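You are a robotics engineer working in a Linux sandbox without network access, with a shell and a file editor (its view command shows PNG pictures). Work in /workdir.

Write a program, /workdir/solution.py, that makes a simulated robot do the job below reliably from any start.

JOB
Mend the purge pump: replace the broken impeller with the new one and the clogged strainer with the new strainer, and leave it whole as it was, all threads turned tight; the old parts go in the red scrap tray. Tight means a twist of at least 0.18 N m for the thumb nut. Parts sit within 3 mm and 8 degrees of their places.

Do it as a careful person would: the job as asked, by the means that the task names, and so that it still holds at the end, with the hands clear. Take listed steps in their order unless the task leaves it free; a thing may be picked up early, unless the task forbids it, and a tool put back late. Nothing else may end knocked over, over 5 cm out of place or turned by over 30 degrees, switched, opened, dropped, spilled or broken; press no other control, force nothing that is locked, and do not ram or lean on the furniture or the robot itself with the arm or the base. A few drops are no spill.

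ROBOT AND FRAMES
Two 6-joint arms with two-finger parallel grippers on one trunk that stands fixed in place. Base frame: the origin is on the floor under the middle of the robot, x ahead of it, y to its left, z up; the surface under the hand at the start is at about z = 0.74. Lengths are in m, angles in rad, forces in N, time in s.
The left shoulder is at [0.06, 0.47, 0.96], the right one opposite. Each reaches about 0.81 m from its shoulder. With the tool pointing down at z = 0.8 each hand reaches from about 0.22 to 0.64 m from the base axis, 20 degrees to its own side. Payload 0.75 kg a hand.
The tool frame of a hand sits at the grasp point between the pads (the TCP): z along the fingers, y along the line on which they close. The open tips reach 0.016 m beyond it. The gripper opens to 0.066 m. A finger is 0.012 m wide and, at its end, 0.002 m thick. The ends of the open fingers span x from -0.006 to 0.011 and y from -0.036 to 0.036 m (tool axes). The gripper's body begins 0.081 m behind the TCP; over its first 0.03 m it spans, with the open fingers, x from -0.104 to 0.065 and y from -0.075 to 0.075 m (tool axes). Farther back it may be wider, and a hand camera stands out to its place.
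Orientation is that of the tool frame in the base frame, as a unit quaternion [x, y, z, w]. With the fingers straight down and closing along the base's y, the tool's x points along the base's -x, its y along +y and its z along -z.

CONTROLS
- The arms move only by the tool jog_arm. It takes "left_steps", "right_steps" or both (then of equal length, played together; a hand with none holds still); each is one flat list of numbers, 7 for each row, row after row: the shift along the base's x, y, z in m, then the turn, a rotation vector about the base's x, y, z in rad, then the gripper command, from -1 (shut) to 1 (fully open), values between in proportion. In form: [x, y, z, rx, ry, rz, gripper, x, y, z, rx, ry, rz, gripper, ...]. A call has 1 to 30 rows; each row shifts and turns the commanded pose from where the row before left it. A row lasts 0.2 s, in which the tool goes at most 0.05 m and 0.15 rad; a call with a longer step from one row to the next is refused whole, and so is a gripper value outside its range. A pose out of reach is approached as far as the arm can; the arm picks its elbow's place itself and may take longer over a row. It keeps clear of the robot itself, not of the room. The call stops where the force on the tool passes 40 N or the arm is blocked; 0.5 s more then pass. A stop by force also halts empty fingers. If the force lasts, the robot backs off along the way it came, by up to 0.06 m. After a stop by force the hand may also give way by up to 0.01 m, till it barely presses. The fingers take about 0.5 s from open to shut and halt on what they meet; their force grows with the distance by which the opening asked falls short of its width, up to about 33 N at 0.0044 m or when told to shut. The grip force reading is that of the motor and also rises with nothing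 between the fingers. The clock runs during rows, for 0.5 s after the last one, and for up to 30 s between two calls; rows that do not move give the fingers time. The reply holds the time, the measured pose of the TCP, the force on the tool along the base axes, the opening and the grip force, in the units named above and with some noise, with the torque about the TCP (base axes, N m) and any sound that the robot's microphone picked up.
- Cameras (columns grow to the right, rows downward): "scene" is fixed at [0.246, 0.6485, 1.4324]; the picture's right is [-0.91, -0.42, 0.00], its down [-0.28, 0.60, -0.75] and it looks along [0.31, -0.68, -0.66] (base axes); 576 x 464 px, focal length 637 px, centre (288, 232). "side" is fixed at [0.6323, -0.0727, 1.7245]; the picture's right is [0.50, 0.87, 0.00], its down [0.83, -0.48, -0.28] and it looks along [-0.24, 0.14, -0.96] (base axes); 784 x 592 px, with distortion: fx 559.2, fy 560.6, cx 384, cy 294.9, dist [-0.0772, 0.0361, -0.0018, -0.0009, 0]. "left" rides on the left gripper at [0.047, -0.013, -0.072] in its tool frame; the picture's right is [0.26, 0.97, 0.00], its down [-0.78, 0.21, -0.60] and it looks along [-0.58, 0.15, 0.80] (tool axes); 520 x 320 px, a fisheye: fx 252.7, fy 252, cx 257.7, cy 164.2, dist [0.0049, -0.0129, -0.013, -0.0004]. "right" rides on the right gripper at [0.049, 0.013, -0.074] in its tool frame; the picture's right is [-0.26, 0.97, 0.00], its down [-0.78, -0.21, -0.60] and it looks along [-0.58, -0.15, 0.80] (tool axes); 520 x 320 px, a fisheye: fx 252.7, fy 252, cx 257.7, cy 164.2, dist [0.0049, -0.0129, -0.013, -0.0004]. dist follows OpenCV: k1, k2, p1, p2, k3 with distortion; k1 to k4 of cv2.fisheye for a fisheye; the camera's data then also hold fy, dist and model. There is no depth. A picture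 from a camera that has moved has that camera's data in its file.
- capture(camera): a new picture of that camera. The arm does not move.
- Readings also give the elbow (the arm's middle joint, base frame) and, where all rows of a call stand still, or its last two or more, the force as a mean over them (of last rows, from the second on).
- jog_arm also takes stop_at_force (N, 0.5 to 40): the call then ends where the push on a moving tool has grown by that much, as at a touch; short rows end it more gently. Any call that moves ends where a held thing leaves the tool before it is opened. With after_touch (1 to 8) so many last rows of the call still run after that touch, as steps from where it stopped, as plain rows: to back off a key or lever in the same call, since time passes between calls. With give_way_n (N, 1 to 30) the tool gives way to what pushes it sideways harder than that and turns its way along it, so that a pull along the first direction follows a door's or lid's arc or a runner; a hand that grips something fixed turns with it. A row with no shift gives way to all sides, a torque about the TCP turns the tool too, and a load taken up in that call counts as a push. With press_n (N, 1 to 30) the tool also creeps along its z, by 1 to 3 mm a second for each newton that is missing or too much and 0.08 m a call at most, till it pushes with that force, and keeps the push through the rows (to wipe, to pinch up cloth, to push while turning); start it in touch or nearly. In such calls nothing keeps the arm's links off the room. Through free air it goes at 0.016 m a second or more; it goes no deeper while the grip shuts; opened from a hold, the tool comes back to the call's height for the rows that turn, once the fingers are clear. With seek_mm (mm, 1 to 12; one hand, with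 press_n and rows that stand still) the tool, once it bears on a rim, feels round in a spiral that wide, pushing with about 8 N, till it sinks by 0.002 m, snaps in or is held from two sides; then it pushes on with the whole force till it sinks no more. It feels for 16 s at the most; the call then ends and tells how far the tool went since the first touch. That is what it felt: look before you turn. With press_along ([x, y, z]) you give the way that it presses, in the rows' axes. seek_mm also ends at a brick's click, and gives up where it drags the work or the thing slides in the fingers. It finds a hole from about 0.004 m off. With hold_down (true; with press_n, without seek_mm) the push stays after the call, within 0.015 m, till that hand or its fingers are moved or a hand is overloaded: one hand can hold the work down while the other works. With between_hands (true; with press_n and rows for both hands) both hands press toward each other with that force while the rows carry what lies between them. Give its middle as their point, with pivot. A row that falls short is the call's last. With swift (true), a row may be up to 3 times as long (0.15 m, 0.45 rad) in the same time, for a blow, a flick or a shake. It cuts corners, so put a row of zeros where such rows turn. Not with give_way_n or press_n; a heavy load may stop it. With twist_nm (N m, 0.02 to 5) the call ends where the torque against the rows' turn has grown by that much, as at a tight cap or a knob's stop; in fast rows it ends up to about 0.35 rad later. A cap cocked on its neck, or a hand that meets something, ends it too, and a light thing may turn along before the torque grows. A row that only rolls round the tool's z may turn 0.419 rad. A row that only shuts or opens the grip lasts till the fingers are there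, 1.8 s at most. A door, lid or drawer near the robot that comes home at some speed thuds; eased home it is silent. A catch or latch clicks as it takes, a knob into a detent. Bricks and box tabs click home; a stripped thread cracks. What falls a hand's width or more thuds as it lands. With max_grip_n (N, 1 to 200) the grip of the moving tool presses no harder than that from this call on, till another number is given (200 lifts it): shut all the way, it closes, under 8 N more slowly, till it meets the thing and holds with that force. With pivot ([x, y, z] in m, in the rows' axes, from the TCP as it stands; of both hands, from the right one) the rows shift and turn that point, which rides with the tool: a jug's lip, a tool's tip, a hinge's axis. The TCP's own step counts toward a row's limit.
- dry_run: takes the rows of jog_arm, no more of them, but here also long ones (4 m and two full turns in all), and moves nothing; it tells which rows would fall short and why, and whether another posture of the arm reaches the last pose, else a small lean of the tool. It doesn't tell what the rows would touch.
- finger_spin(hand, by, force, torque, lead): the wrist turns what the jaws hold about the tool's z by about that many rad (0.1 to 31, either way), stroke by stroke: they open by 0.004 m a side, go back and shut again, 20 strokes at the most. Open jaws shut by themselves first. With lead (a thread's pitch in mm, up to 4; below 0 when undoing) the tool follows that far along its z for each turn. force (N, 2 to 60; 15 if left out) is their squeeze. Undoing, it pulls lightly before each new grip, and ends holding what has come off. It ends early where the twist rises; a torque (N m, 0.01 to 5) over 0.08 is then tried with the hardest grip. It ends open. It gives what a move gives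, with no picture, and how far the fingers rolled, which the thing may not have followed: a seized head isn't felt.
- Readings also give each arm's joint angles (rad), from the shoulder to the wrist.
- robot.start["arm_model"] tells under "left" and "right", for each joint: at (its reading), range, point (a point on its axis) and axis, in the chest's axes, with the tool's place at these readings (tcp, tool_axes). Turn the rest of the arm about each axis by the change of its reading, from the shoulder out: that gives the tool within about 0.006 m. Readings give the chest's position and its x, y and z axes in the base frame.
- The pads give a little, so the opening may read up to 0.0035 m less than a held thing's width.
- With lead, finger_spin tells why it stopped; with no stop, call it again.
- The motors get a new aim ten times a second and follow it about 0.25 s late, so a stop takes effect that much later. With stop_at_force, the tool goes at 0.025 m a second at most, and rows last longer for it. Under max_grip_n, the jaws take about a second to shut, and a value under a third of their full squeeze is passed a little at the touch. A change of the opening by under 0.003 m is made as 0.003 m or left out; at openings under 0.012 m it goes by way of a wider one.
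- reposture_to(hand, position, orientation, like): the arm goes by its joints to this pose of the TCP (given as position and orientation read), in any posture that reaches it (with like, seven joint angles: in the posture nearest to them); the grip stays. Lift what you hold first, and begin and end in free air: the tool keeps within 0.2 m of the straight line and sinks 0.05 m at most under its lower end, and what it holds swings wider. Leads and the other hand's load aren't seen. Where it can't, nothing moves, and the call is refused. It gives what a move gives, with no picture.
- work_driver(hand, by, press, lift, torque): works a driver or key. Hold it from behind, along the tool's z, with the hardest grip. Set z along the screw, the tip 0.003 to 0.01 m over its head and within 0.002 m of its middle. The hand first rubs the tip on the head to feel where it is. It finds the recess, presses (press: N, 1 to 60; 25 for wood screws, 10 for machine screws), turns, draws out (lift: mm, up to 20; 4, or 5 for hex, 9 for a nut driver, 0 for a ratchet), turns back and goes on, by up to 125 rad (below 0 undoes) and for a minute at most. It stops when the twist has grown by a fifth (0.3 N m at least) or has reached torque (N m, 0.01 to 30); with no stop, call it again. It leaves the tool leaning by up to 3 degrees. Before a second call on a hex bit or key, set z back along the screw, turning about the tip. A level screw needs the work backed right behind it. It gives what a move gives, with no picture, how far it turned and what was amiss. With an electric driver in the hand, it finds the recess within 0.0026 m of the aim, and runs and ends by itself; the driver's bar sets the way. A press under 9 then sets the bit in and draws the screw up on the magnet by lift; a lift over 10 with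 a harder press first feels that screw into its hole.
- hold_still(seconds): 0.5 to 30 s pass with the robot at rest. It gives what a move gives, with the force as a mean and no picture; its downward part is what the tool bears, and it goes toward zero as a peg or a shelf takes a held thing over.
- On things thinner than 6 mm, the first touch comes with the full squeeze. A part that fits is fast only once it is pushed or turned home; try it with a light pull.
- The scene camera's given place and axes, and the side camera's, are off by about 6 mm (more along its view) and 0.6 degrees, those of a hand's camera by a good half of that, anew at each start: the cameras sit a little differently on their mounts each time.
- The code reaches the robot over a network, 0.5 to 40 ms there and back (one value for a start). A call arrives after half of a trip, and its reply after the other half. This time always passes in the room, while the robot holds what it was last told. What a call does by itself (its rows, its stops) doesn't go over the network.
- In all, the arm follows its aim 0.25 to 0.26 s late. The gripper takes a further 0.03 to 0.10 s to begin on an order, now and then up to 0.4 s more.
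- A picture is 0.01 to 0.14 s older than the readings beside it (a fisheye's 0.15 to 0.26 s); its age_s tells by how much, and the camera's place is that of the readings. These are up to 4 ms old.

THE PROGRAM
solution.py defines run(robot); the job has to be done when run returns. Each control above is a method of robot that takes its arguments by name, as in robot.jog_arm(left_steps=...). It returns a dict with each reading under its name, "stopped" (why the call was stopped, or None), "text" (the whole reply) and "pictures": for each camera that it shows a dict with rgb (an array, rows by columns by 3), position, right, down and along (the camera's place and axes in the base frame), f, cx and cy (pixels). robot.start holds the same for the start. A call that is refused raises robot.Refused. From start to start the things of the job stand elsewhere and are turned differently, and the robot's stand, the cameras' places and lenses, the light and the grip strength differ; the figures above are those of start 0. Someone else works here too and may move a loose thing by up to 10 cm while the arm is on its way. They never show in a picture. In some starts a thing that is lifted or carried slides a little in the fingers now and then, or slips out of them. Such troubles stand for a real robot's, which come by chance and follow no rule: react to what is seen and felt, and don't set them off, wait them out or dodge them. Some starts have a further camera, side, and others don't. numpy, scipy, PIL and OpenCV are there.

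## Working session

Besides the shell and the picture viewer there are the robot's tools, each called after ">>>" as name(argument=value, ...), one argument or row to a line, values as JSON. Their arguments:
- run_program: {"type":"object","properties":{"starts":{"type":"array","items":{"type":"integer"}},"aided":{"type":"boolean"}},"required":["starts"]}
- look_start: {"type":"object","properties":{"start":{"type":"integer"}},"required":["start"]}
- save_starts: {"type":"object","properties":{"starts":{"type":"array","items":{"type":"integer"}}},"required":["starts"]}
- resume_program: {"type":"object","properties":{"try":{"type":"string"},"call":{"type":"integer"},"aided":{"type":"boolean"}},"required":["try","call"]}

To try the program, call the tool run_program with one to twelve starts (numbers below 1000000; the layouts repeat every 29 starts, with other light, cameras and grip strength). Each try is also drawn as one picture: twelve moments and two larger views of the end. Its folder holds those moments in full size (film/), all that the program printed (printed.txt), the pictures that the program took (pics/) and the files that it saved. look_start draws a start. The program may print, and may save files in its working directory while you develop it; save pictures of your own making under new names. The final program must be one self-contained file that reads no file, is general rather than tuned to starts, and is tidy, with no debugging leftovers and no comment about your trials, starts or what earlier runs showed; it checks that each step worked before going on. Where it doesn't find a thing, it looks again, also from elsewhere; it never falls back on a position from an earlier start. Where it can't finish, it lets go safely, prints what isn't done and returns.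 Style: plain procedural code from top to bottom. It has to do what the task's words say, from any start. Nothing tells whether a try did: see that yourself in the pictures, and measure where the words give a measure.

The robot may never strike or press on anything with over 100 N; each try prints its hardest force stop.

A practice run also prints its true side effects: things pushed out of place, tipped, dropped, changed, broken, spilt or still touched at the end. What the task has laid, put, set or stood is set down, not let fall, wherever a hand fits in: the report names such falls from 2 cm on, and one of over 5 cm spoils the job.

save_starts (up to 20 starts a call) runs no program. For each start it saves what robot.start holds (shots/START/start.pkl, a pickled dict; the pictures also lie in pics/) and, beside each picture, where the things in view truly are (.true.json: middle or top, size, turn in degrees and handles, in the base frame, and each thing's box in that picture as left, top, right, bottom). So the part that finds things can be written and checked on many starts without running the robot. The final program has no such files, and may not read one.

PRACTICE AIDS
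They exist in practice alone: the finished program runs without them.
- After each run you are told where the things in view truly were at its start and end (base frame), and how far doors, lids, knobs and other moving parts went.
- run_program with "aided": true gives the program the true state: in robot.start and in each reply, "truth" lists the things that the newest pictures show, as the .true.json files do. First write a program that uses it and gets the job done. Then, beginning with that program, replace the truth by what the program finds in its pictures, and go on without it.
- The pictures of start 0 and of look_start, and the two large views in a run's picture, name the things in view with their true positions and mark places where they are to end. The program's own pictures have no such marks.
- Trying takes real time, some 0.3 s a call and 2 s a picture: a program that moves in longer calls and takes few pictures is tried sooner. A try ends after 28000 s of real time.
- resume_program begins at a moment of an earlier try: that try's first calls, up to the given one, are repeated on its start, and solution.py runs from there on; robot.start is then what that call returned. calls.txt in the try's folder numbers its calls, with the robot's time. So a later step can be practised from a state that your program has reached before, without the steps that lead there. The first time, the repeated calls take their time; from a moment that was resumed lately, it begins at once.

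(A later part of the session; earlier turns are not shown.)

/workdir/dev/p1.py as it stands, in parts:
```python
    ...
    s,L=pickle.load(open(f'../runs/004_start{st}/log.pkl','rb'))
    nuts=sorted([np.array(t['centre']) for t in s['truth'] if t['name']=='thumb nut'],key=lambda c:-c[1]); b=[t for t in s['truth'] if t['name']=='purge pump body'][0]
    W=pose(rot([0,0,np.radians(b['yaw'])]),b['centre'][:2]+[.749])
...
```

```bash
cd /workdir; cat runs/007_start0/out.txt | cut -c1-200 | grep -v "^settle" | sed 's/purge pum/P/; s/thumb nut/N/g; s/  */ /g; s/innov.*pump \[0/p [0/' | head -130; tail -n1 runs/007*/out.txt
```

```text
look 1 left score 0.78 p [0.3738, 0.0046] -71.84 tool in pump [-41.4 -28.7 167.7]
look 2 left score 0.65 p [0.3742, 0.005] -70.61 tool in pump [-66.4 5.3 125.7]
look 3 left score 0.69 p [0.3744, 0.0051] -70.74 tool in pump [-66.7 0.7 99.8]
 26 start 28.9 tool [-65.1 1. 101. ] q5 1.251 defl [ -1 -31 -7 6 4 2] w 0.0358 0.0 F [5.9, -9.3, -2.7] M -0.02 
MARK on nut 26
 28 shut 32.8 tool [-64.9 0. 103.3] q5 -2.894 defl [ -3 -28 -4 6 -3 -6] w 0.0249 31.8 F [2.5, -2.1, 0.0] M 0.01 
 29 turned 36.1 tool [-65.1 0.3 103.9] q5 2.889 defl [ -3 -24 -9 8 2 11] w 0.0249 33.1 F [0.8, 0.2, 0.3] M -0.02 
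look 4 left score 0.68 p [0.3744, 0.0051] -70.92 tool in pump [-63.9 -0.5 104.6]
 T [('P', [0.377, 0.006, 0.793], -70.0, 0), ('N', [0.355, 0.068, 0.833], -99.0, 0), ('N', [0.399, -0.056, 0.832], -70.0, 0)]
turns 0.9230986699329929 up 0.0004999999999999449
 35 shut 44.0 tool [-68.1 -0.9 94.9] q5 -2.899 defl [-5 -9 -7 1 0 -1] w 0.0249 32.7 F [-4.1, 3.0, 1.8] M -0.01 
 36 turned 47.3 tool [-69.5 0.1 95.7] q5 2.89 defl [ -3 -9 -4 3 -10 10] w 0.0249 33.3 F [-5.6, 8.0, 3.4] M -0.03 
look 5 left score 0.62 p [0.3743, 0.0057] -70.99 tool in pump [-65.9 0.3 94.4]
 T [('P', [0.377, 0.008, 0.793], -71.0, 0), ('N', [0.355, 0.07, 0.834], -132.0, 0), ('N', [0.399, -0.055, 0.832], -71.0, 0)]
turns 1.8461973398659859 up 0.0014999999999999458
 43 shut 55.9 tool [-68.2 -1.2 104.5] q5 -2.896 defl [ -3 -28 -6 5 -6 -4] w 0.0249 32.6 F [-2.1, 4.1, -2.0] M 0.12 
 44 turned 59.2 tool [-69.6 -0.2 105.2] q5 2.894 defl [ -1 -25 -9 7 -8 6] w 0.0249 33.0 F [-3.2, 4.2, 0.4] M 0.01 
look 6 left score 0.65 p [0.3741, 0.0064] -70.87 tool in pump [-65. -0.5 106. ]
 T [('P', [0.376, 0.008, 0.793], -70.0, 0), ('N', [0.354, 0.07, 0.835], -163.0, 0), ('N', [0.399, -0.054, 0.832], -70.0, 0)]
turns 2.7692960097989787 up 0.0024999999999999467
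 50 shut 67.0 tool [-68.9 -1.4 96.4] q5 -2.894 defl [-6 -9 -7 3 -3 -6] w 0.0246 33.7 F [-4.5, 5.7, 0.9] M 0.05 
 51 turned 70.5 tool [-69.4 0. 97.2] q5 2.892 defl [-3 -9 -4 3 -8 8] w 0.0244 32.9 F [-3.7, 4.3, 4.4] M -0.06 
look 7 left score 0.64 p [0.3737, 0.0074] -70.9 tool in pump [-65.9 0.2 96.8]
 T [('P', [0.376, 0.009, 0.793], -71.0, 0), ('N', [0.354, 0.071, 0.836], 161.0, 0), ('N', [0.398, -0.053, 0.832], -71.0, 0)]
turns 3.6923946797319718 up 0.0034999999999999476
 57 shut 78.1 tool [-67.4 -0.9 104.6] q5 -2.894 defl [ -3 -30 -6 1 -3 -6] w 0.0244 32.8 F [-1.2, -0.6, -0.9] M 0.07 
 58 turned 81.5 tool [-68.5 -0.4 105.2] q5 2.897 defl [ -3 -25 -13 5 1 3] w 0.0244 32.9 F [-2.3, 3.5, 1.0] M -0.05 
look 8 left score 0.66 p [0.3734, 0.0079] -70.87 tool in pump [-65.6 -0.3 106. ]
 T [('P', [0.376, 0.01, 0.793], -70.0, 0), ('N', [0.354, 0.072, 0.837], 130.0, 0), ('N', [0.398, -0.053, 0.832], -70.0, 0)]
turns 4.615493349664965 up 0.0044999999999999485
 64 shut 89.1 tool [-66.1 0.6 99.8] q5 -2.892 defl [ -5 -11 -2 4 -7 -8] w 0.0244 32.4 F [-5.8, 7.8, 1.4] M 0.11 
 65 turned 92.6 tool [-66.1 0.9 100.3] q5 2.899 defl [ -3 -10 -2 0 -7 1] w 0.0244 33.0 F [-3.5, 7.2, 2.9] M -0.02 
 66 pull 93.7 tool [-66.1 0.2 100.3] q5 2.904 defl [ -5 -45 -20 2 13 -4] w 0.0244 32.5 F [3.4, -4.6, -13.8] M 0.09 
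 67 eased 94.4 tool [-66.6 0.4 99.8] q5 2.906 defl [ -5 -10 -4 4 -7 -6] w 0.0244 32.4 F [1.2, -1.3, 9.1] M 0.03 
look 9 left score 0.65 p [0.3736, 0.0089] -70.78 tool in pump [-64.2 1.8 99.3]
 T [('P', [0.376, 0.01, 0.793], -71.0, 0), ('N', [0.354, 0.072, 0.838], 100.0, 0), ('N', [0.398, -0.052, 0.832], -71.0, 0)]
turns 5.538592019597957 up 0.005499999999999949
 74 shut 103.0 tool [-68.9 -1.7 106.4] q5 -2.894 defl [ -5 -30 -2 2 -8 -6] w 0.0244 33.2 F [-2.1, 1.3, -1.0] M 0.05 
 75 turned 106.5 tool [-72.1 -1.2 107. ] q5 2.899 defl [ -3 -25 -9 4 -14 1] w 0.0244 33.9 F [-3.0, 5.3, 0.5] M 0.0 
 76 pull 107.7 tool [-71.8 -0.7 109.8] q5 2.902 defl [ -3 -39 -20 6 -8 -2] w 0.0244 33.1 F [-4.6, 5.5, -7.0] M 0.02 
 77 eased 108.4 tool [-71.4 -0.6 108.9] q5 2.906 defl [ -3 -25 -2 6 -21 -6] w 0.0244 32.5 F [1.6, -2.0, 2.8] M -0.07 
look 10 left score 0.70 p [0.3729, 0.0105] -70.63 tool in pump [-63.5 0.2 108.3]
 T [('P', [0.375, 0.014, 0.793], -70.0, 0), ('N', [0.352, 0.075, 0.838], 69.0, 0), ('N', [0.397, -0.049, 0.832], -70.0, 0)]
turns 6.46169068953095 up 0.005499999999999949
 85 shut 118.1 tool [-70.9 -1.7 102.6] q5 -2.892 defl [ -4 -33 -3 2 -7 -8] w 0.0244 33.1 F [-2.1, 1.8, -0.1] M 0.02 
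 86 turned 121.6 tool [-71.7 0.3 103.8] q5 2.904 defl [ -1 -29 -6 6 -5 -4] w 0.0244 33.2 F [-1.7, 1.9, -0.2] M 0.0 
 87 pull 122.5 tool [-71.9 0.3 107.9] q5 2.909 defl [ -1 -38 -7 6 -4 -9] w 0.0244 32.8 F [0.0, -0.1, -5.7] M 0.01 
 88 pull more 123.7 tool [-71.3 -0.4 112.3] q5 2.902 defl [ -3 -42 -7 7 -1 -10] w 0.0244 32.6 F [-0.1, -1.8, -5.5] M 0.04 
look 11 left score 0.46 p [0.3694, 0.0126] -70.71 tool in pump [-6.420e+01 -1.000e-01 1.114e+02]
 T [('P', [0.375, 0.015, 0.793], -70.0, 0), ('N', [0.353, 0.076, 0.848], 40.0, 1), ('N', [0.397, -0.047, 0.832], -70.0, 0)]
 90 eased 124.8 tool [-59.9 1.3 111.9] q5 2.909 defl [ -3 -24 15 6 -14 -9] w 0.0244 32.9 F [2.4, -3.0, 1.3] M 0.0 
look 12 left score 0.49 p [0.3696, 0.014] -69.99 tool in pump [-69.8 14.2 109.5]
 T [('P', [0.375, 0.015, 0.793], -70.0, 0), ('N', [0.36, 0.057, 0.836], 9.0, 90), ('N', [0.397, -0.047, 0.832], -70.0, 0)]
turns 7.384789359463943 up 0.0034999999999999476
 98 shut 134.7 tool [-55.5 -22.6 89.7] q5 -2.885 defl [ 16 0 11 16 2 -15] w 0.0 25.7 F [4.5, -1.5, 9.2] M 0.01 
 99 turned 138.0 tool [-58.3 -47.9 89.7] q5 2.892 defl [-24 5 1 -3 -19 8] w 0.0 25.9 F [-8.4, 7.7, 13.9] M -0.1 
 100 pull 139.2 tool [-55.8 -46.6 93.1] q5 2.908 defl [-23 -34 -10 -1 2 -8] w 0.0 25.8 F [-1.3, -2.1, -3.8] M -0.02 
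 101 eased 139.9 tool [-54.6 -46.8 92.1] q5 2.906 defl [-24 5 10 -1 -15 -6] w 0.0 26.1 F [-5.1, 0.9, 14.3] M -0.07 
look 13 left score 0.08 p [0.3649, 0.0159] -69.14 tool in pump [-67.3 -20.6 91.9]
 T [('P', [0.361, -0.021, 0.793], -69.0, 0), ('N', [-0.883, 1.902, 0.013], -65.0, 90), ('N', [0.385, -0.082, 0.832], -69.0, 0)]
turns 8.307888029396935 up -0.006500000000000061
 109 shut 150.5 tool [-61.9 18.5 92.7] q5 -2.896 defl [ 1 -23 -6 2 -3 -4] w 0.0 25.6 F [-0.3, 0.7, 0.3] M 0.03 
 110 turned 153.9 tool [-62.6 16.9 92.4] q5 2.909 defl [ -2 -23 -7 8 0 -9] w 0.0 25.6 F [-0.2, 1.5, -1.4] M 0.04 
 111 pull 154.8 tool [-64. 16.4 93.7] q5 2.911 defl [ -2 -33 -12 8 2 -11] w 0.0 25.5 F [-0.1, 0.7, -4.4] M 0.05 
 112 eased 155.6 tool [-61.4 17.3 93.8] q5 2.911 defl [ -2 -23 -2 8 -2 -11] w 0.0 26.0 F [5.1, -4.5, 0.5] M 0.03 
look 14 left score 0.07 p [0.3693, 0.0182] -69.11 tool in pump [-68.4 7.9 89.4]
 T [('P', [0.367, -0.024, 0.793], -69.0, 0), ('N', [-0.883, 1.902, 0.013], -65.0, 90), ('N', [0.39, -0.086, 0.832], -69.0, 0)]
turns 9.230986699329927 up -0.006500000000000061
 120 shut 165.3 tool [-58.2 5.8 96.2] q5 -2.894 defl [ 0 -27 -4 1 -7 -6] w 0.0 25.5 F [-0.8, 1.6, -3.2] M 0.01 
 121 turned 168.6 tool [-57.9 5.5 96.7] q5 2.904 defl [ 0 -27 -2 5 -2 -4] w 0.0 26.0 F [0.8, 0.4, -2.0] M -0.02 
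 122 pull 169.8 tool [-57.2 5.7 101.4] q5 2.904 defl [ 0 -37 -5 5 -1 -12] w 0.0 26.0 F [1.2, -2.3, -3.2] M 0.03 
 123 pull more 171.1 tool [-60.4 5.2 102.8] q5 2.902 defl [ 0 -43 1 8 -3 -10] w 0.0 25.9 F [1.4, -3.6, -4.0] M 0.03 
look 15 left score 0.06 p [0.3714, 0.0135] -69.38 tool in pump [-69.2 7.7 104.3]
 T [('P', [0.367, -0.024, 0.793], -69.0, 0), ('N', [-0.883, 1.902, 0.013], -65.0, 90), ('N', [0.39, -0.086, 0.832], -69.0, 0)]
 125 eased 172.2 tool [-63.2 7.5 99.1] q5 2.906 defl [ 0 -24 1 5 -4 -6] w 0.0 25.5 F [3.6, -6.3, 0.3] M -0.03 
look 16 left score 0.06 p [0.375, 0.0136] -69.18 tool in pump [-66.9 -2.1 98.1]
 T [('P', [0.367, -0.024, 0.793], -69.0, 0), ('N', [-0.883, 1.902, 0.013], -65.0, 90), ('N', [0.39, -0.086, 0.832], -69.0, 0)]
turns 10.154085369262921 up -0.006500000000000061
 132 shut 180.9 tool [-64.5 7.4 92. ] q5 -2.89 defl [ -2 -24 -4 6 -6 -10] w 0.0 26.0 F [-2.1, 3.2, -1.5] M 0.02 
 133 turned 184.3 tool [-63.9 7.6 91.5] q5 2.904 defl [ 0 -24 -6 6 1 -4] w 0.0 26.4 F [0.5, -1.7, -2.2] M 0.06 
 134 pull 185.4 tool [-63.4 8.1 96.2] q5 2.909 defl [ 0 -33 -12 8 5 -9] w 0.0 26.0 F [0.2, -0.3, -4.2] M 0.0 
 135 pull more 186.6 tool [-67.1 6.3 97.7] q5 2.909 defl [ 0 -38 -5 9 -2 -14] w 0.0 26.2 F [2.2, -2.8, -3.6] M 0.0 
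look 17 left score 0.12 p [0.3772, 0.012] -69.2 tool in pump [-72.4 4.4 99.6]
 T [('P', [0.367, -0.024, 0.793], -69.0, 0), ('N', [-0.883, 1.902, 0.013], -65.0, 90), ('N', [0.39, -0.086, 0.832], -69.0, 0)]
 137 eased 187.7 tool [-65.6 6.4 95.7] q5 2.908 defl [ 0 -19 0 3 -4 -8] w 0.0 25.7 F [-0.4, -0.8, 0.3] M 0.01 
look 18 left score 0.07 p [0.3799, 0.0128] -68.7 tool in pump [-67.9 -1.1 99. ]
 T [('P', [0.367, -0.024, 0.793], -69.0, 0), ('N', [-0.883, 1.902, 0.013], -65.0, 90), ('N', [0.39, -0.086, 0.832], -69.0, 0)]
turns 11.077184039195913 up -0.006500000000000061
 145 shut 197.3 tool [-62.5 7.6 78.7] q5 -2.89 defl [ -2 -12 4 4 -2 -10] w 0.0 25.6 F [0.6, 0.5, 1.1] M 0.02 
 146 turned 200.7 tool [-64.3 6.2 76.8] q5 2.897 defl [ -2 -12 -3 4 -2 3] w 0.0 25.5 F [-4.5, 4.5, -0.1] M -0.01 
 147 pull 201.8 tool [-64.2 7.3 84.8] q5 2.909 defl [ 0 -43 -6 4 0 -9] w 0.0 26.4 F [-0.3, -0.1, -4.7] M -0.04 
 148 pull more 202.8 tool [-65.4 5.9 90.8] q5 2.901 defl [ 4 -40 -6 4 -1 -9] w 0.0 25.9 F [1.4, -1.2, -4.4] M -0.01 
look 19 left score 0.13 p [0.3789, 0.0121] -68.52 tool in pump [-66.4 8.9 91.6]
 T [('P', [0.365, -0.022, 0.793], -69.0, 0), ('N', [-0.883, 1.902, 0.013], -65.0, 90), ('N', [0.389, -0.084, 0.832], -69.0, 0)]
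OFF 12.000282709128905
MARK nut off 151
spot (np.float64(0.14315846003176336), np.float64(0.29000000000000004), np.float64(0.26300000000000046))
 155 down 211.7 tool [-266. 9.8 21.6] q5 -0.028 defl [ 1 -6 -10 -3 -2 -5] w 0.0 26.3 F [-3.1, 3.2, 3.1] M -0.02 
MARK nut down 160
look 20 right score 0.63 p [0.3649, -0.0051] -71.7 tool in pump [ 8.7 -7.9 172.1]
look 21 right score 0.32 p [0.3637, -0.0056] -72.08 tool in pump [ 66.8 1.7 126.4]
['right hand out of reach, approached as far as the arm can: row 16 (row 16: joint 6 at its end (1 is at the shoulder); short by 0.001 m and 0.087 rad)']
look 22 right score 0.12 p [0.3642, -0.006] -72.71 tool in pump [57.1 3.2 89. ]
['right hand out of reach, approached as far as the arm can: row 16 (row 16: joint 6 at its end (1 is at the shoulder); short by 0.001 m and 0.14 rad)']
 187 start 288.2 tool [6.910e+01 1.000e-01 1.092e+02] q5 1.023 defl [ -5 -25 -28 8 26 215] w 0.0347 0.0 F [6.5, 6.8, -1.5] M 0.02 
MARK on nut 187
 189 shut 290.1 tool [ 68.8 0.5 109.9] q5 1.023 defl [ -5 -23 -29 8 29 215] w 0.0 26.1 F [7.1, 8.5, -1.7] M 0.01 
 190 turned 291.5 tool [ 66.4 -2.4 111. ] q5 -0.578 defl [ -1 -21 -31 -9 22 3416] w 0.0 26.0 F [1.4, 1.5, -2.2] M -0.03 
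 193 shut 295.1 tool [ 70.4 0.8 109.8] q5 1.025 defl [ -3 -21 -33 10 31 213] w 0.0 25.8 F [6.3, 7.6, -2.2] M 0.01 
 194 turned 296.5 tool [ 66.7 -2.6 111.5] q5 -0.581 defl [ 0 -19 -33 -11 22 3419] w 0.0 24.9 F [-0.9, -0.2, -2.0] M -0.01 
 197 shut 300.1 tool [ 70.1 0.5 111.4] q5 1.025 defl [ -3 -18 -33 8 29 213] w 0.0 25.8 F [4.7, 6.9, -0.7] M 0.05 
 198 turned 301.5 tool [ 66. -2.5 112. ] q5 -0.579 defl [ -1 -18 -33 -11 24 3417] w 0.0 25.8 F [2.0, 2.8, -1.3] M 0.01 
look 23 right score 0.14 p [0.3609, 0.0011] -74.0 tool in pump [ 84.2 4.7 114. ]
 T [('P', [0.375, -0.001, 0.793], -82.0, 0), ('N', [-0.883, 1.902, 0.013], -65.0, 90), ('N', [0.384, -0.067, 0.832], -81.0, 0)]
turns 0.7639437268410978 up -0.000500000000000056
['right hand out of reach, approached as far as the arm can: row 15 (row 15: joint 6 at its end (1 is at the shoulder); short by 0.001 m and 0.052 rad)']
 206 shut 316.4 tool [61.4 0.3 94.1] q5 1.504 defl [ -10 -14 -25 17 20 -266] w 0.0 25.8 F [-3.9, -6.1, -0.4] M -0.03 
 207 turned 317.8 tool [54.2 -7.1 93.7] q5 -0.108 defl [ -6 -14 -25 -7 30 2946] w 0.0 26.0 F [1.4, 2.9, 0.4] M 0.06 
 210 shut 321.4 tool [59.7 -0.1 93.8] q5 1.501 defl [ -13 -14 -26 17 25 -263] w 0.0 25.9 F [0.1, -1.8, -0.5] M -0.05 
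 211 turned 322.7 tool [53.8 -7.3 93.4] q5 -0.106 defl [ -8 -14 -26 -4 32 2944] w 0.0 25.7 F [1.9, 2.1, -0.7] M 0.04 
 214 shut 326.4 tool [61.5 -0.1 92.8] q5 1.506 defl [ -11 -14 -30 19 25 -268] w 0.0 25.7 F [-2.5, -3.9, -0.7] M -0.02 
 215 turned 327.7 tool [55. -7.9 92.3] q5 -0.11 defl [ -6 -14 -30 -6 32 2948] w 0.0 26.7 F [-0.2, -0.9, -0.8] M 0.08 
look 24 right score 0.09 p [0.3627, 0.0012] -74.22 tool in pump [59.8 -7.1 96.2]
 T [('P', [0.382, 0.034, 0.793], -89.0, 0), ('N', [-0.883, 1.902, 0.013], -65.0, 90), ('N', [0.383, -0.032, 0.832], -87.0, 0)]
turns 1.5278874536821951 up -0.000500000000000056
 223 shut 337.8 tool [69.5 6. 96. ] q5 1.503 defl [ -12 -8 -24 17 18 -265] w 0.0 25.6 F [-4.0, -4.4, 0.6] M 0.0 
 224 turned 339.1 tool [62.8 0.2 94. ] q5 -0.108 defl [ -7 -8 -31 -8 35 2946] w 0.0 25.5 F [1.3, 2.0, 0.5] M 0.05 
 227 shut 342.8 tool [69.3 5.5 94.4] q5 1.499 defl [ -12 -10 -26 15 21 -261] w 0.0 25.9 F [-3.8, -5.7, 0.8] M 0.03 
 228 turned 344.1 tool [63.2 0.2 92.4] q5 -0.108 defl [ -7 -10 -33 -6 38 2946] w 0.0 25.8 F [3.5, 4.3, 1.0] M 0.03 
 231 shut 347.7 tool [69.9 4.8 93.8] q5 1.506 defl [ -12 -10 -28 15 19 -268] w 0.0 26.0 F [-5.8, -6.6, 0.0] M 0.02 
==> runs/007_start0/out.txt <==
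real 1130.0446572303772

==> runs/007_start14/out.txt <==
real 1036.662671804428

==> runs/007_start19/out.txt <==
real 882.0701327323914

==> runs/007_start2/out.txt <==
real 878.1351070404053
```

```bash
cd /workdir; cat > dev/o.sh <<'E'
cat $1/out.txt | cut -c1-230 | sed 's/purge pum/P/; s/thumb nut/N/g; s/  */ /g; s/innov.*pump \[0/p [0/; s/\(\.[0-9]\{4\}\)[0-9]*/\1/g'
E
chmod +x dev/o.sh; dev/o.sh runs/007_start19 | head -48; dev/o.sh runs/007_start14 | head -30;
```

```text
look 1 right score 0.17 p [0.3178, -0.0994] -82.36 tool in pump [ 27.4 -28. 169.7]
look 2 right score 0.28 p [0.3244, -0.1072] -86.62 tool in pump [ 53.6 -0.4 124.7]
['right hand out of reach, approached as far as the arm can: row 15 (row 15: joint 6 at its end (1 is at the shoulder); short by 0.002 m and 0.14 rad)']
settle [[-8.0, 2.9, 0.3, 14.5, -2.9, -1884.0], [-2.4, -7.5, -2.6, -4.9, -21.7, 2795.0], [2.7, 6.1, -3.5, 7.0, -1.3, -1423.2], [-2.3, -2.4, 1.2, 4.1, 23.1, -2613.9], [5.1, -9.0, -2.2, -47.4, -29.3, 1476.1], [-3.1, 3.0, 1.1, 7.3, -4
['right hand out of reach, approached as far as the arm can: row 21 (row 21: joint 6 at its end (1 is at the shoulder); short by 0.002 m and 0.07 rad)']
settle [[-14.8, 8.6, -9.4, 30.3, 16.7, -1420.8], [-1.5, -4.7, -9.8, 4.2, -31.8, -2661.0], [12.3, -10.0, 10.7, 35.5, -62.1, 1486.6], [-3.8, 2.1, 4.8, 47.2, 68.5, 2626.8], [-9.2, 13.1, -1.2, 133.9, 7.2, -1628.5], [4.7, -3.9, 0.4, -3
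look 3 right score 0.09 p [0.3279, -0.0972] -92.39 tool in pump [53.7 7.7 92.1]
settle [[-8.2, -12.0, 6.8, -34.0, -158.0, -2854.4], [15.6, -8.2, 1.3, 93.7, -159.8, 1299.3], [-2.5, -7.4, -2.6, 95.8, 54.6, 2164.0], [-8.3, 1.9, 0.9, 128.8, -96.3, -2480.1], [11.7, -6.0, 1.3, 150.0, 28.9, 1906.2], [-8.7, -1.3, -0.
 29 start 77.7 tool [ 67.7 4.1 103.2] q5 -1.634 defl [ -3 -42 48 0 -58 5910] w 0.0351 0.1 F [4.4, 6.3, -1.5] M -0.06 
MARK on nut 29
 31 shut 79.5 tool [ 67.9 4.3 103.6] q5 -1.637 defl [ -5 -37 41 7 -49 5913] w 0.0 25.2 F [3.9, 5.8, -1.9] M -0.08 
['right hand out of reach, approached as far as the arm can: row 4 (row 4: joint 6 at its end (1 is at the shoulder); short by 0.001 m and 0.157 rad)']
 32 turned 80.8 tool [ 76.2 4. 105.4] q5 -3.06 defl [ -13 -26 25 19 -28 8936] w 0.0 25.4 F [4.7, 5.4, -1.9] M -0.06 
 35 shut 84.3 tool [ 66.2 -0.2 106.7] q5 -1.485 defl [ -13 -26 36 5 -53 5761] w 0.0 26.1 F [-1.3, -2.2, -1.5] M -0.01 
 36 turned 85.7 tool [ 76.7 3.7 104.8] q5 -3.051 defl [ -15 -26 22 24 -27 8927] w 0.0 25.9 F [4.2, 5.5, -1.6] M 0.01 
 39 shut 89.2 tool [6.600e+01 1.000e-01 1.083e+02] q5 -1.485 defl [ -10 -25 41 -2 -60 5761] w 0.0 25.7 F [-2.5, -2.9, -1.0] M 0.06 
 40 turned 90.5 tool [ 74.9 4.4 107.1] q5 -3.053 defl [ -15 -25 30 21 -32 8929] w 0.0 26.1 F [3.1, 3.7, -1.6] M -0.02 
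look 4 right score 0.07 p [0.3271, -0.0922] -92.72 tool in pump [68. 7.9 99.7]
 T [('P', [0.314, -0.071, 0.793], -86.0, 0), ('N', [0.309, -0.005, 0.832], -86.0, 0), ('N', [0.319, -0.137, 0.832], -93.0, 0)]
turns 0.7639 up -0.0005
settle [[-7.8, 2.3, -1.1, 97.9, -174.0, -3111.2], [11.3, 5.9, 1.0, 194.2, -58.0, 713.7], [0.7, -2.9, -2.3, 44.7, 33.1, 1292.1], [-6.4, -5.3, -1.1, -13.4, 34.8, 2396.4]]
 48 shut 103.6 tool [ 62. 9.2 105.9] q5 -1.477 defl [ -8 -35 46 2 -62 5753] w 0.0 25.5 F [3.3, 3.0, -2.6] M -0.04 
 49 turned 104.9 tool [ 71.1 11.4 105.8] q5 -3.051 defl [ -17 -28 31 23 -32 8927] w 0.0 26.0 F [4.1, 4.6, -2.3] M -0.01 
 52 shut 108.4 tool [ 61.2 7.5 107.9] q5 -1.478 defl [ -12 -26 39 1 -56 5754] w 0.0 26.1 F [-1.6, -0.9, -1.8] M 0.05 
 53 turned 109.7 tool [ 72. 11. 105.3] q5 -3.044 defl [ -19 -26 25 29 -28 8920] w 0.0 25.8 F [3.6, 4.8, -1.8] M 0.02 
 56 shut 113.3 tool [ 60. 7.5 110.2] q5 -1.478 defl [ -14 -23 43 2 -60 5754] w 0.0 25.9 F [-2.8, -2.7, -1.2] M 0.01 
 57 turned 114.6 tool [ 71.4 11.1 107.5] q5 -3.04 defl [ -19 -23 29 27 -34 8916] w 0.0 25.7 F [4.6, 5.5, -0.6] M -0.04 
look 5 right score 0.09 p [0.3237, -0.0877] -90.93 tool in pump [ 67.2 15.6 108. ]
 T [('P', [0.314, -0.071, 0.793], -86.0, 0), ('N', [0.309, -0.005, 0.832], -86.0, 0), ('N', [0.319, -0.137, 0.832], -93.0, 0)]
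turns 1.5278 up -0.0005
settle [[-15.6, 1.5, -9.4, 71.6, -49.5, -3078.0], [10.5, 7.5, 6.8, 71.5, 21.8, 560.5], [1.3, -3.1, -0.0, 6.4, 7.3, 1137.8], [-5.2, -5.1, -0.8, 20.3, 3.4, 2120.2]]
 65 shut 127.3 tool [ 59.2 11. 104.3] q5 -1.477 defl [ -9 -30 43 0 -57 5753] w 0.0 25.7 F [0.4, 0.3, -1.8] M 0.02 
 66 turned 128.6 tool [ 69.6 11.8 101.7] q5 -3.042 defl [ -20 -30 31 28 -32 8918] w 0.0 25.6 F [5.8, 5.2, -2.4] M -0.03 
 69 shut 132.3 tool [ 58. 10.6 105.1] q5 -1.477 defl [ -13 -28 43 4 -55 5753] w 0.0 25.5 F [-0.2, 0.2, 1.0] M -0.03 
 70 turned 133.6 tool [ 69.4 11.8 102.9] q5 -3.044 defl [ -21 -26 29 30 -30 8920] w 0.0 25.8 F [4.8, 5.8, -2.7] M 0.04 
 73 shut 137.1 tool [ 59.2 10.2 105.4] q5 -1.471 defl [ -13 -25 39 7 -55 5747] w 0.0 25.4 F [-3.3, -3.1, -1.0] M -0.01 
 74 turned 138.4 tool [ 69.4 11.8 102.8] q5 -3.04 defl [ -21 -25 27 30 -27 8916] w 0.0 25.5 F [3.5, 5.0, -1.4] M 0.0 
look 6 right score 0.10 p [0.3179, -0.087] -88.98 tool in pump [ 61.7 18.5 109.6]
 T [('P', [0.314, -0.071, 0.793], -86.0, 0), ('N', [0.309, -0.005, 0.832], -86.0, 0), ('N', [0.319, -0.137, 0.832], -93.0, 0)]
turns 2.2918 up -0.0005
settle [[-18.6, -4.6, -10.8, 14.4, -27.3, -3042.2], [9.5, 6.4, 2.4, 8.4, -4.3, 655.1], [4.6, 0.2, 4.5, 25.9, -6.1, 1231.6], [-7.9, -5.2, -0.3, 25.2, 23.6, 2260.0]]
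 82 shut 151.2 tool [61.1 11.7 99.3] q5 -1.475 defl [ -10 -36 43 5 -60 5751] w 0.0 26.4 F [-0.2, 0.2, -3.1] M -0.03 
 83 turned 152.5 tool [70.8 13.6 99.5] q5 -3.044 defl [ -17 -31 33 28 -32 8920] w 0.0 25.9 F [3.8, 4.3, -2.5] M 0.0 
 86 shut 156.1 tool [ 60.3 13.1 102.7] q5 -1.48 defl [ -8 -29 45 3 -60 5756] w 0.0 25.3 F [-0.4, -0.9, -0.4] M -0.03 
 87 turned 157.4 tool [ 70.6 13.8 100.3] q5 -3.044 defl [ -17 -29 33 28 -32 8920] w 0.0 26.0 F [3.8, 5.0, -2.9] M -0.02 
 90 shut 161.0 tool [ 59.2 12.5 103.2] q5 -1.478 defl [ -10 -29 47 1 -61 5754] w 0.0 26.0 F [-3.0, -3.4, -0.5] M 0.03 
 91 turned 162.3 tool [70.6 12.7 99.8] q5 -3.042 defl [ -19 -29 31 28 -32 8918] w 0.0 25.6 F [4.0, 5.3, -2.3] M 0.01 
look 7 right score 0.10 p [0.3147, -0.0816] -88.11 tool in pump [67.6 15.3 99.7]
look 1 right score 0.67 p [0.3731, 0.0361] -82.95 tool in pump [ 39.1 -30.8 172.9]
look 2 right score 0.29 p [0.3723, 0.0368] -82.66 tool in pump [ 69.6 1.9 126.1]
settle [[1.7, -0.9, 0.5, -1.9, -10.4, -2979.6], [0.1, 0.5, 2.5, 9.0, 9.5, 764.4], [2.0, -0.8, -1.9, 4.1, 3.0, 1421.5], [1.3, -0.9, -1.0, 3.1, 13.3, 2626.2], [-2.2, -0.6, 2.2, 24.8, 0.1, -1439.1], [2.3, 1.8, 0.8, 0.0, -39.7, -2647.
settle [[5.4, 1.2, -2.4, 4.1, -0.9, 1019.3], [-3.8, -2.5, 0.7, -21.8, -8.0, 1875.3], [-1.6, -1.0, -3.2, -13.6, 3.1, -2810.7], [6.5, -1.7, 2.4, 1.9, -19.8, 1102.5], [-3.0, 2.3, 3.4, 11.3, 17.8, 2014.1], [-3.4, 1.4, 0.5, 9.7, -26.1,
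look 3 right score 0.12 p [0.3717, 0.0371] -81.91 tool in pump [68.5 3. 99. ]
['right hand out of reach, approached as far as the arm can: row 16 (row 16: joint 6 at its end (1 is at the shoulder); short by 0.001 m and 0.14 rad)']
settle [[-3.4, 2.0, 0.0, 11.2, -24.2, -2549.7], [0.7, -1.4, -0.6, 32.4, 1.3, 1575.2], [-0.1, 1.4, 3.7, 17.9, 24.4, 2908.1], [-10.3, 4.0, 0.2, 32.4, 12.6, -1461.1], [13.2, -1.9, -1.0, -1.5, -51.2, -2583.6], [8.7, -10.4, -1.5, 23.2,
 29 start 75.7 tool [ 54.3 -7.4 100.1] q5 0.232 defl [ -22 0 -27 -2 22 1748] w 0.0349 0.0 F [0.3, 3.1, 0.8] M 0.9 
MARK on nut 29
 31 shut 77.5 tool [57.9 -4. 99.3] q5 0.243 defl [ -13 -2 -26 -2 20 1737] w 0.0223 33.0 F [-4.8, -4.6, 0.6] M 0.8 
STOP stopped in row 4 (right hand): the held thing left the tool; the commanded pose is now the measured one
 32 turned 79.5 tool [ 47. -18.3 100.3] q5 -1.26 defl [0 0 0 0 0 0] w 0.0 26.0 F [3.0, 2.0, 0.2] M 0.03 stopped in row 4 (right hand): the held thing left the tool; the commanded pose is now the measured one 
['right hand out of reach, approached as far as the arm can: row 5 (row 5: joint 6 at its end (1 is at the shoulder); short by 0.001 m and 0.227 rad)']
 35 shut 83.4 tool [ 44.5 -19.6 104.8] q5 -3.061 defl [ 2 -21 54 -16 -59 5041] w 0.0 25.8 F [-7.9, -10.1, -0.6] M -0.01 
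['right hand out of reach, approached as far as the arm can: row 1 (row 1: joint 6 at its end (1 is at the shoulder); short by 0.001 m and 0.401 rad)']
 36 turned 84.1 tool [ 44.5 -19.6 104.8] q5 -3.061 defl [ 2 -21 54 -16 -59 6641] w 0.0 25.9 F [-3.4, -5.6, -0.3] M 0.01 
 39 shut 88.5 tool [ 44.8 -20.4 96.7] q5 -1.459 defl [ -2 -19 23 -9 -19 3439] w 0.0 26.1 F [5.4, 7.7, 0.5] M 0.0 
 40 turned 89.8 tool [ 42.9 -20.5 105.8] q5 -3.054 defl [ -2 -24 63 -14 -66 6634] w 0.0 25.6 F [-6.3, -10.1, 0.0] M 0.0 
look 4 right score 0.08 p [0.3714, 0.0361] -81.9 tool in pump [ 44.1 -20.7 98.8]
 T [('P', [0.432, -0.053, 0.793], 163.0, 0), ('N', [0.495, -0.072, 0.832], 163.0, 0), ('N', [0.369, -0.033, 0.833], -88.0, 0)]
turns 0.7639 up 0.0004
settle [[23.6, -18.7, 0.7, -118.2, -19.1, -2990.8], [-1.5, -1.5, -6.3, -56.4, -79.5, 891.6], [6.0, -2.4, -7.2, 21.7, -28.9, 1546.5], [8.0, -9.2, -5.3, 22.6, -25.2, 2839.5]]
 48 shut 103.9 tool [66.8 1.4 97.6] q5 -1.457 defl [ 0 -2 14 -10 -15 3437] w 0.0 26.0 F [3.0, 4.1, 2.4] M -0.01 
 49 turned 105.2 tool [65.8 0.8 99.1] q5 -3.056 defl [ 0 -19 51 -14 -59 6636] w 0.0 25.6 F [-6.4, -9.6, 0.5] M 0.01 
 52 shut 109.2 tool [66.1 2.1 95.4] q5 -1.457 defl [ 0 -7 16 -10 -10 3437] w 0.0 23.4 F [2.8, 3.3, -0.3] M 0.01 
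 53 turned 110.5 tool [65.5 0.6 99.2] q5 -3.051 defl [ 0 -21 55 -16 -63 6631] w 0.0 23.1 F [-6.7, -9.5, 0.1] M -0.01 
 56 shut 114.5 tool [64.9 1.7 95.9] q5 -1.463 defl [ -2 -11 25 -10 -17 3443] w 0.0 26.4 F [3.5, 2.8, -0.3] M 0.0 
 57 turned 115.8 tool [64.8 -0.3 98.6] q5 -3.056 defl [ -2 -21 53 -16 -61 6636] w 0.0 26.0 F [-4.7, -6.5, -0.2] M -0.02 
look 5 right score 0.07 p [0.3752, 0.0303] -83.15 tool in pump [ 63.9 3.1 102.1]
 T [('P', [0.403, -0.076, 0.793], 168.0, 0), ('N', [0.468, -0.09, 0.832], 168.0, 0), ('N', [0.339, -0.062, 0.833], -96.0, 0)]
```

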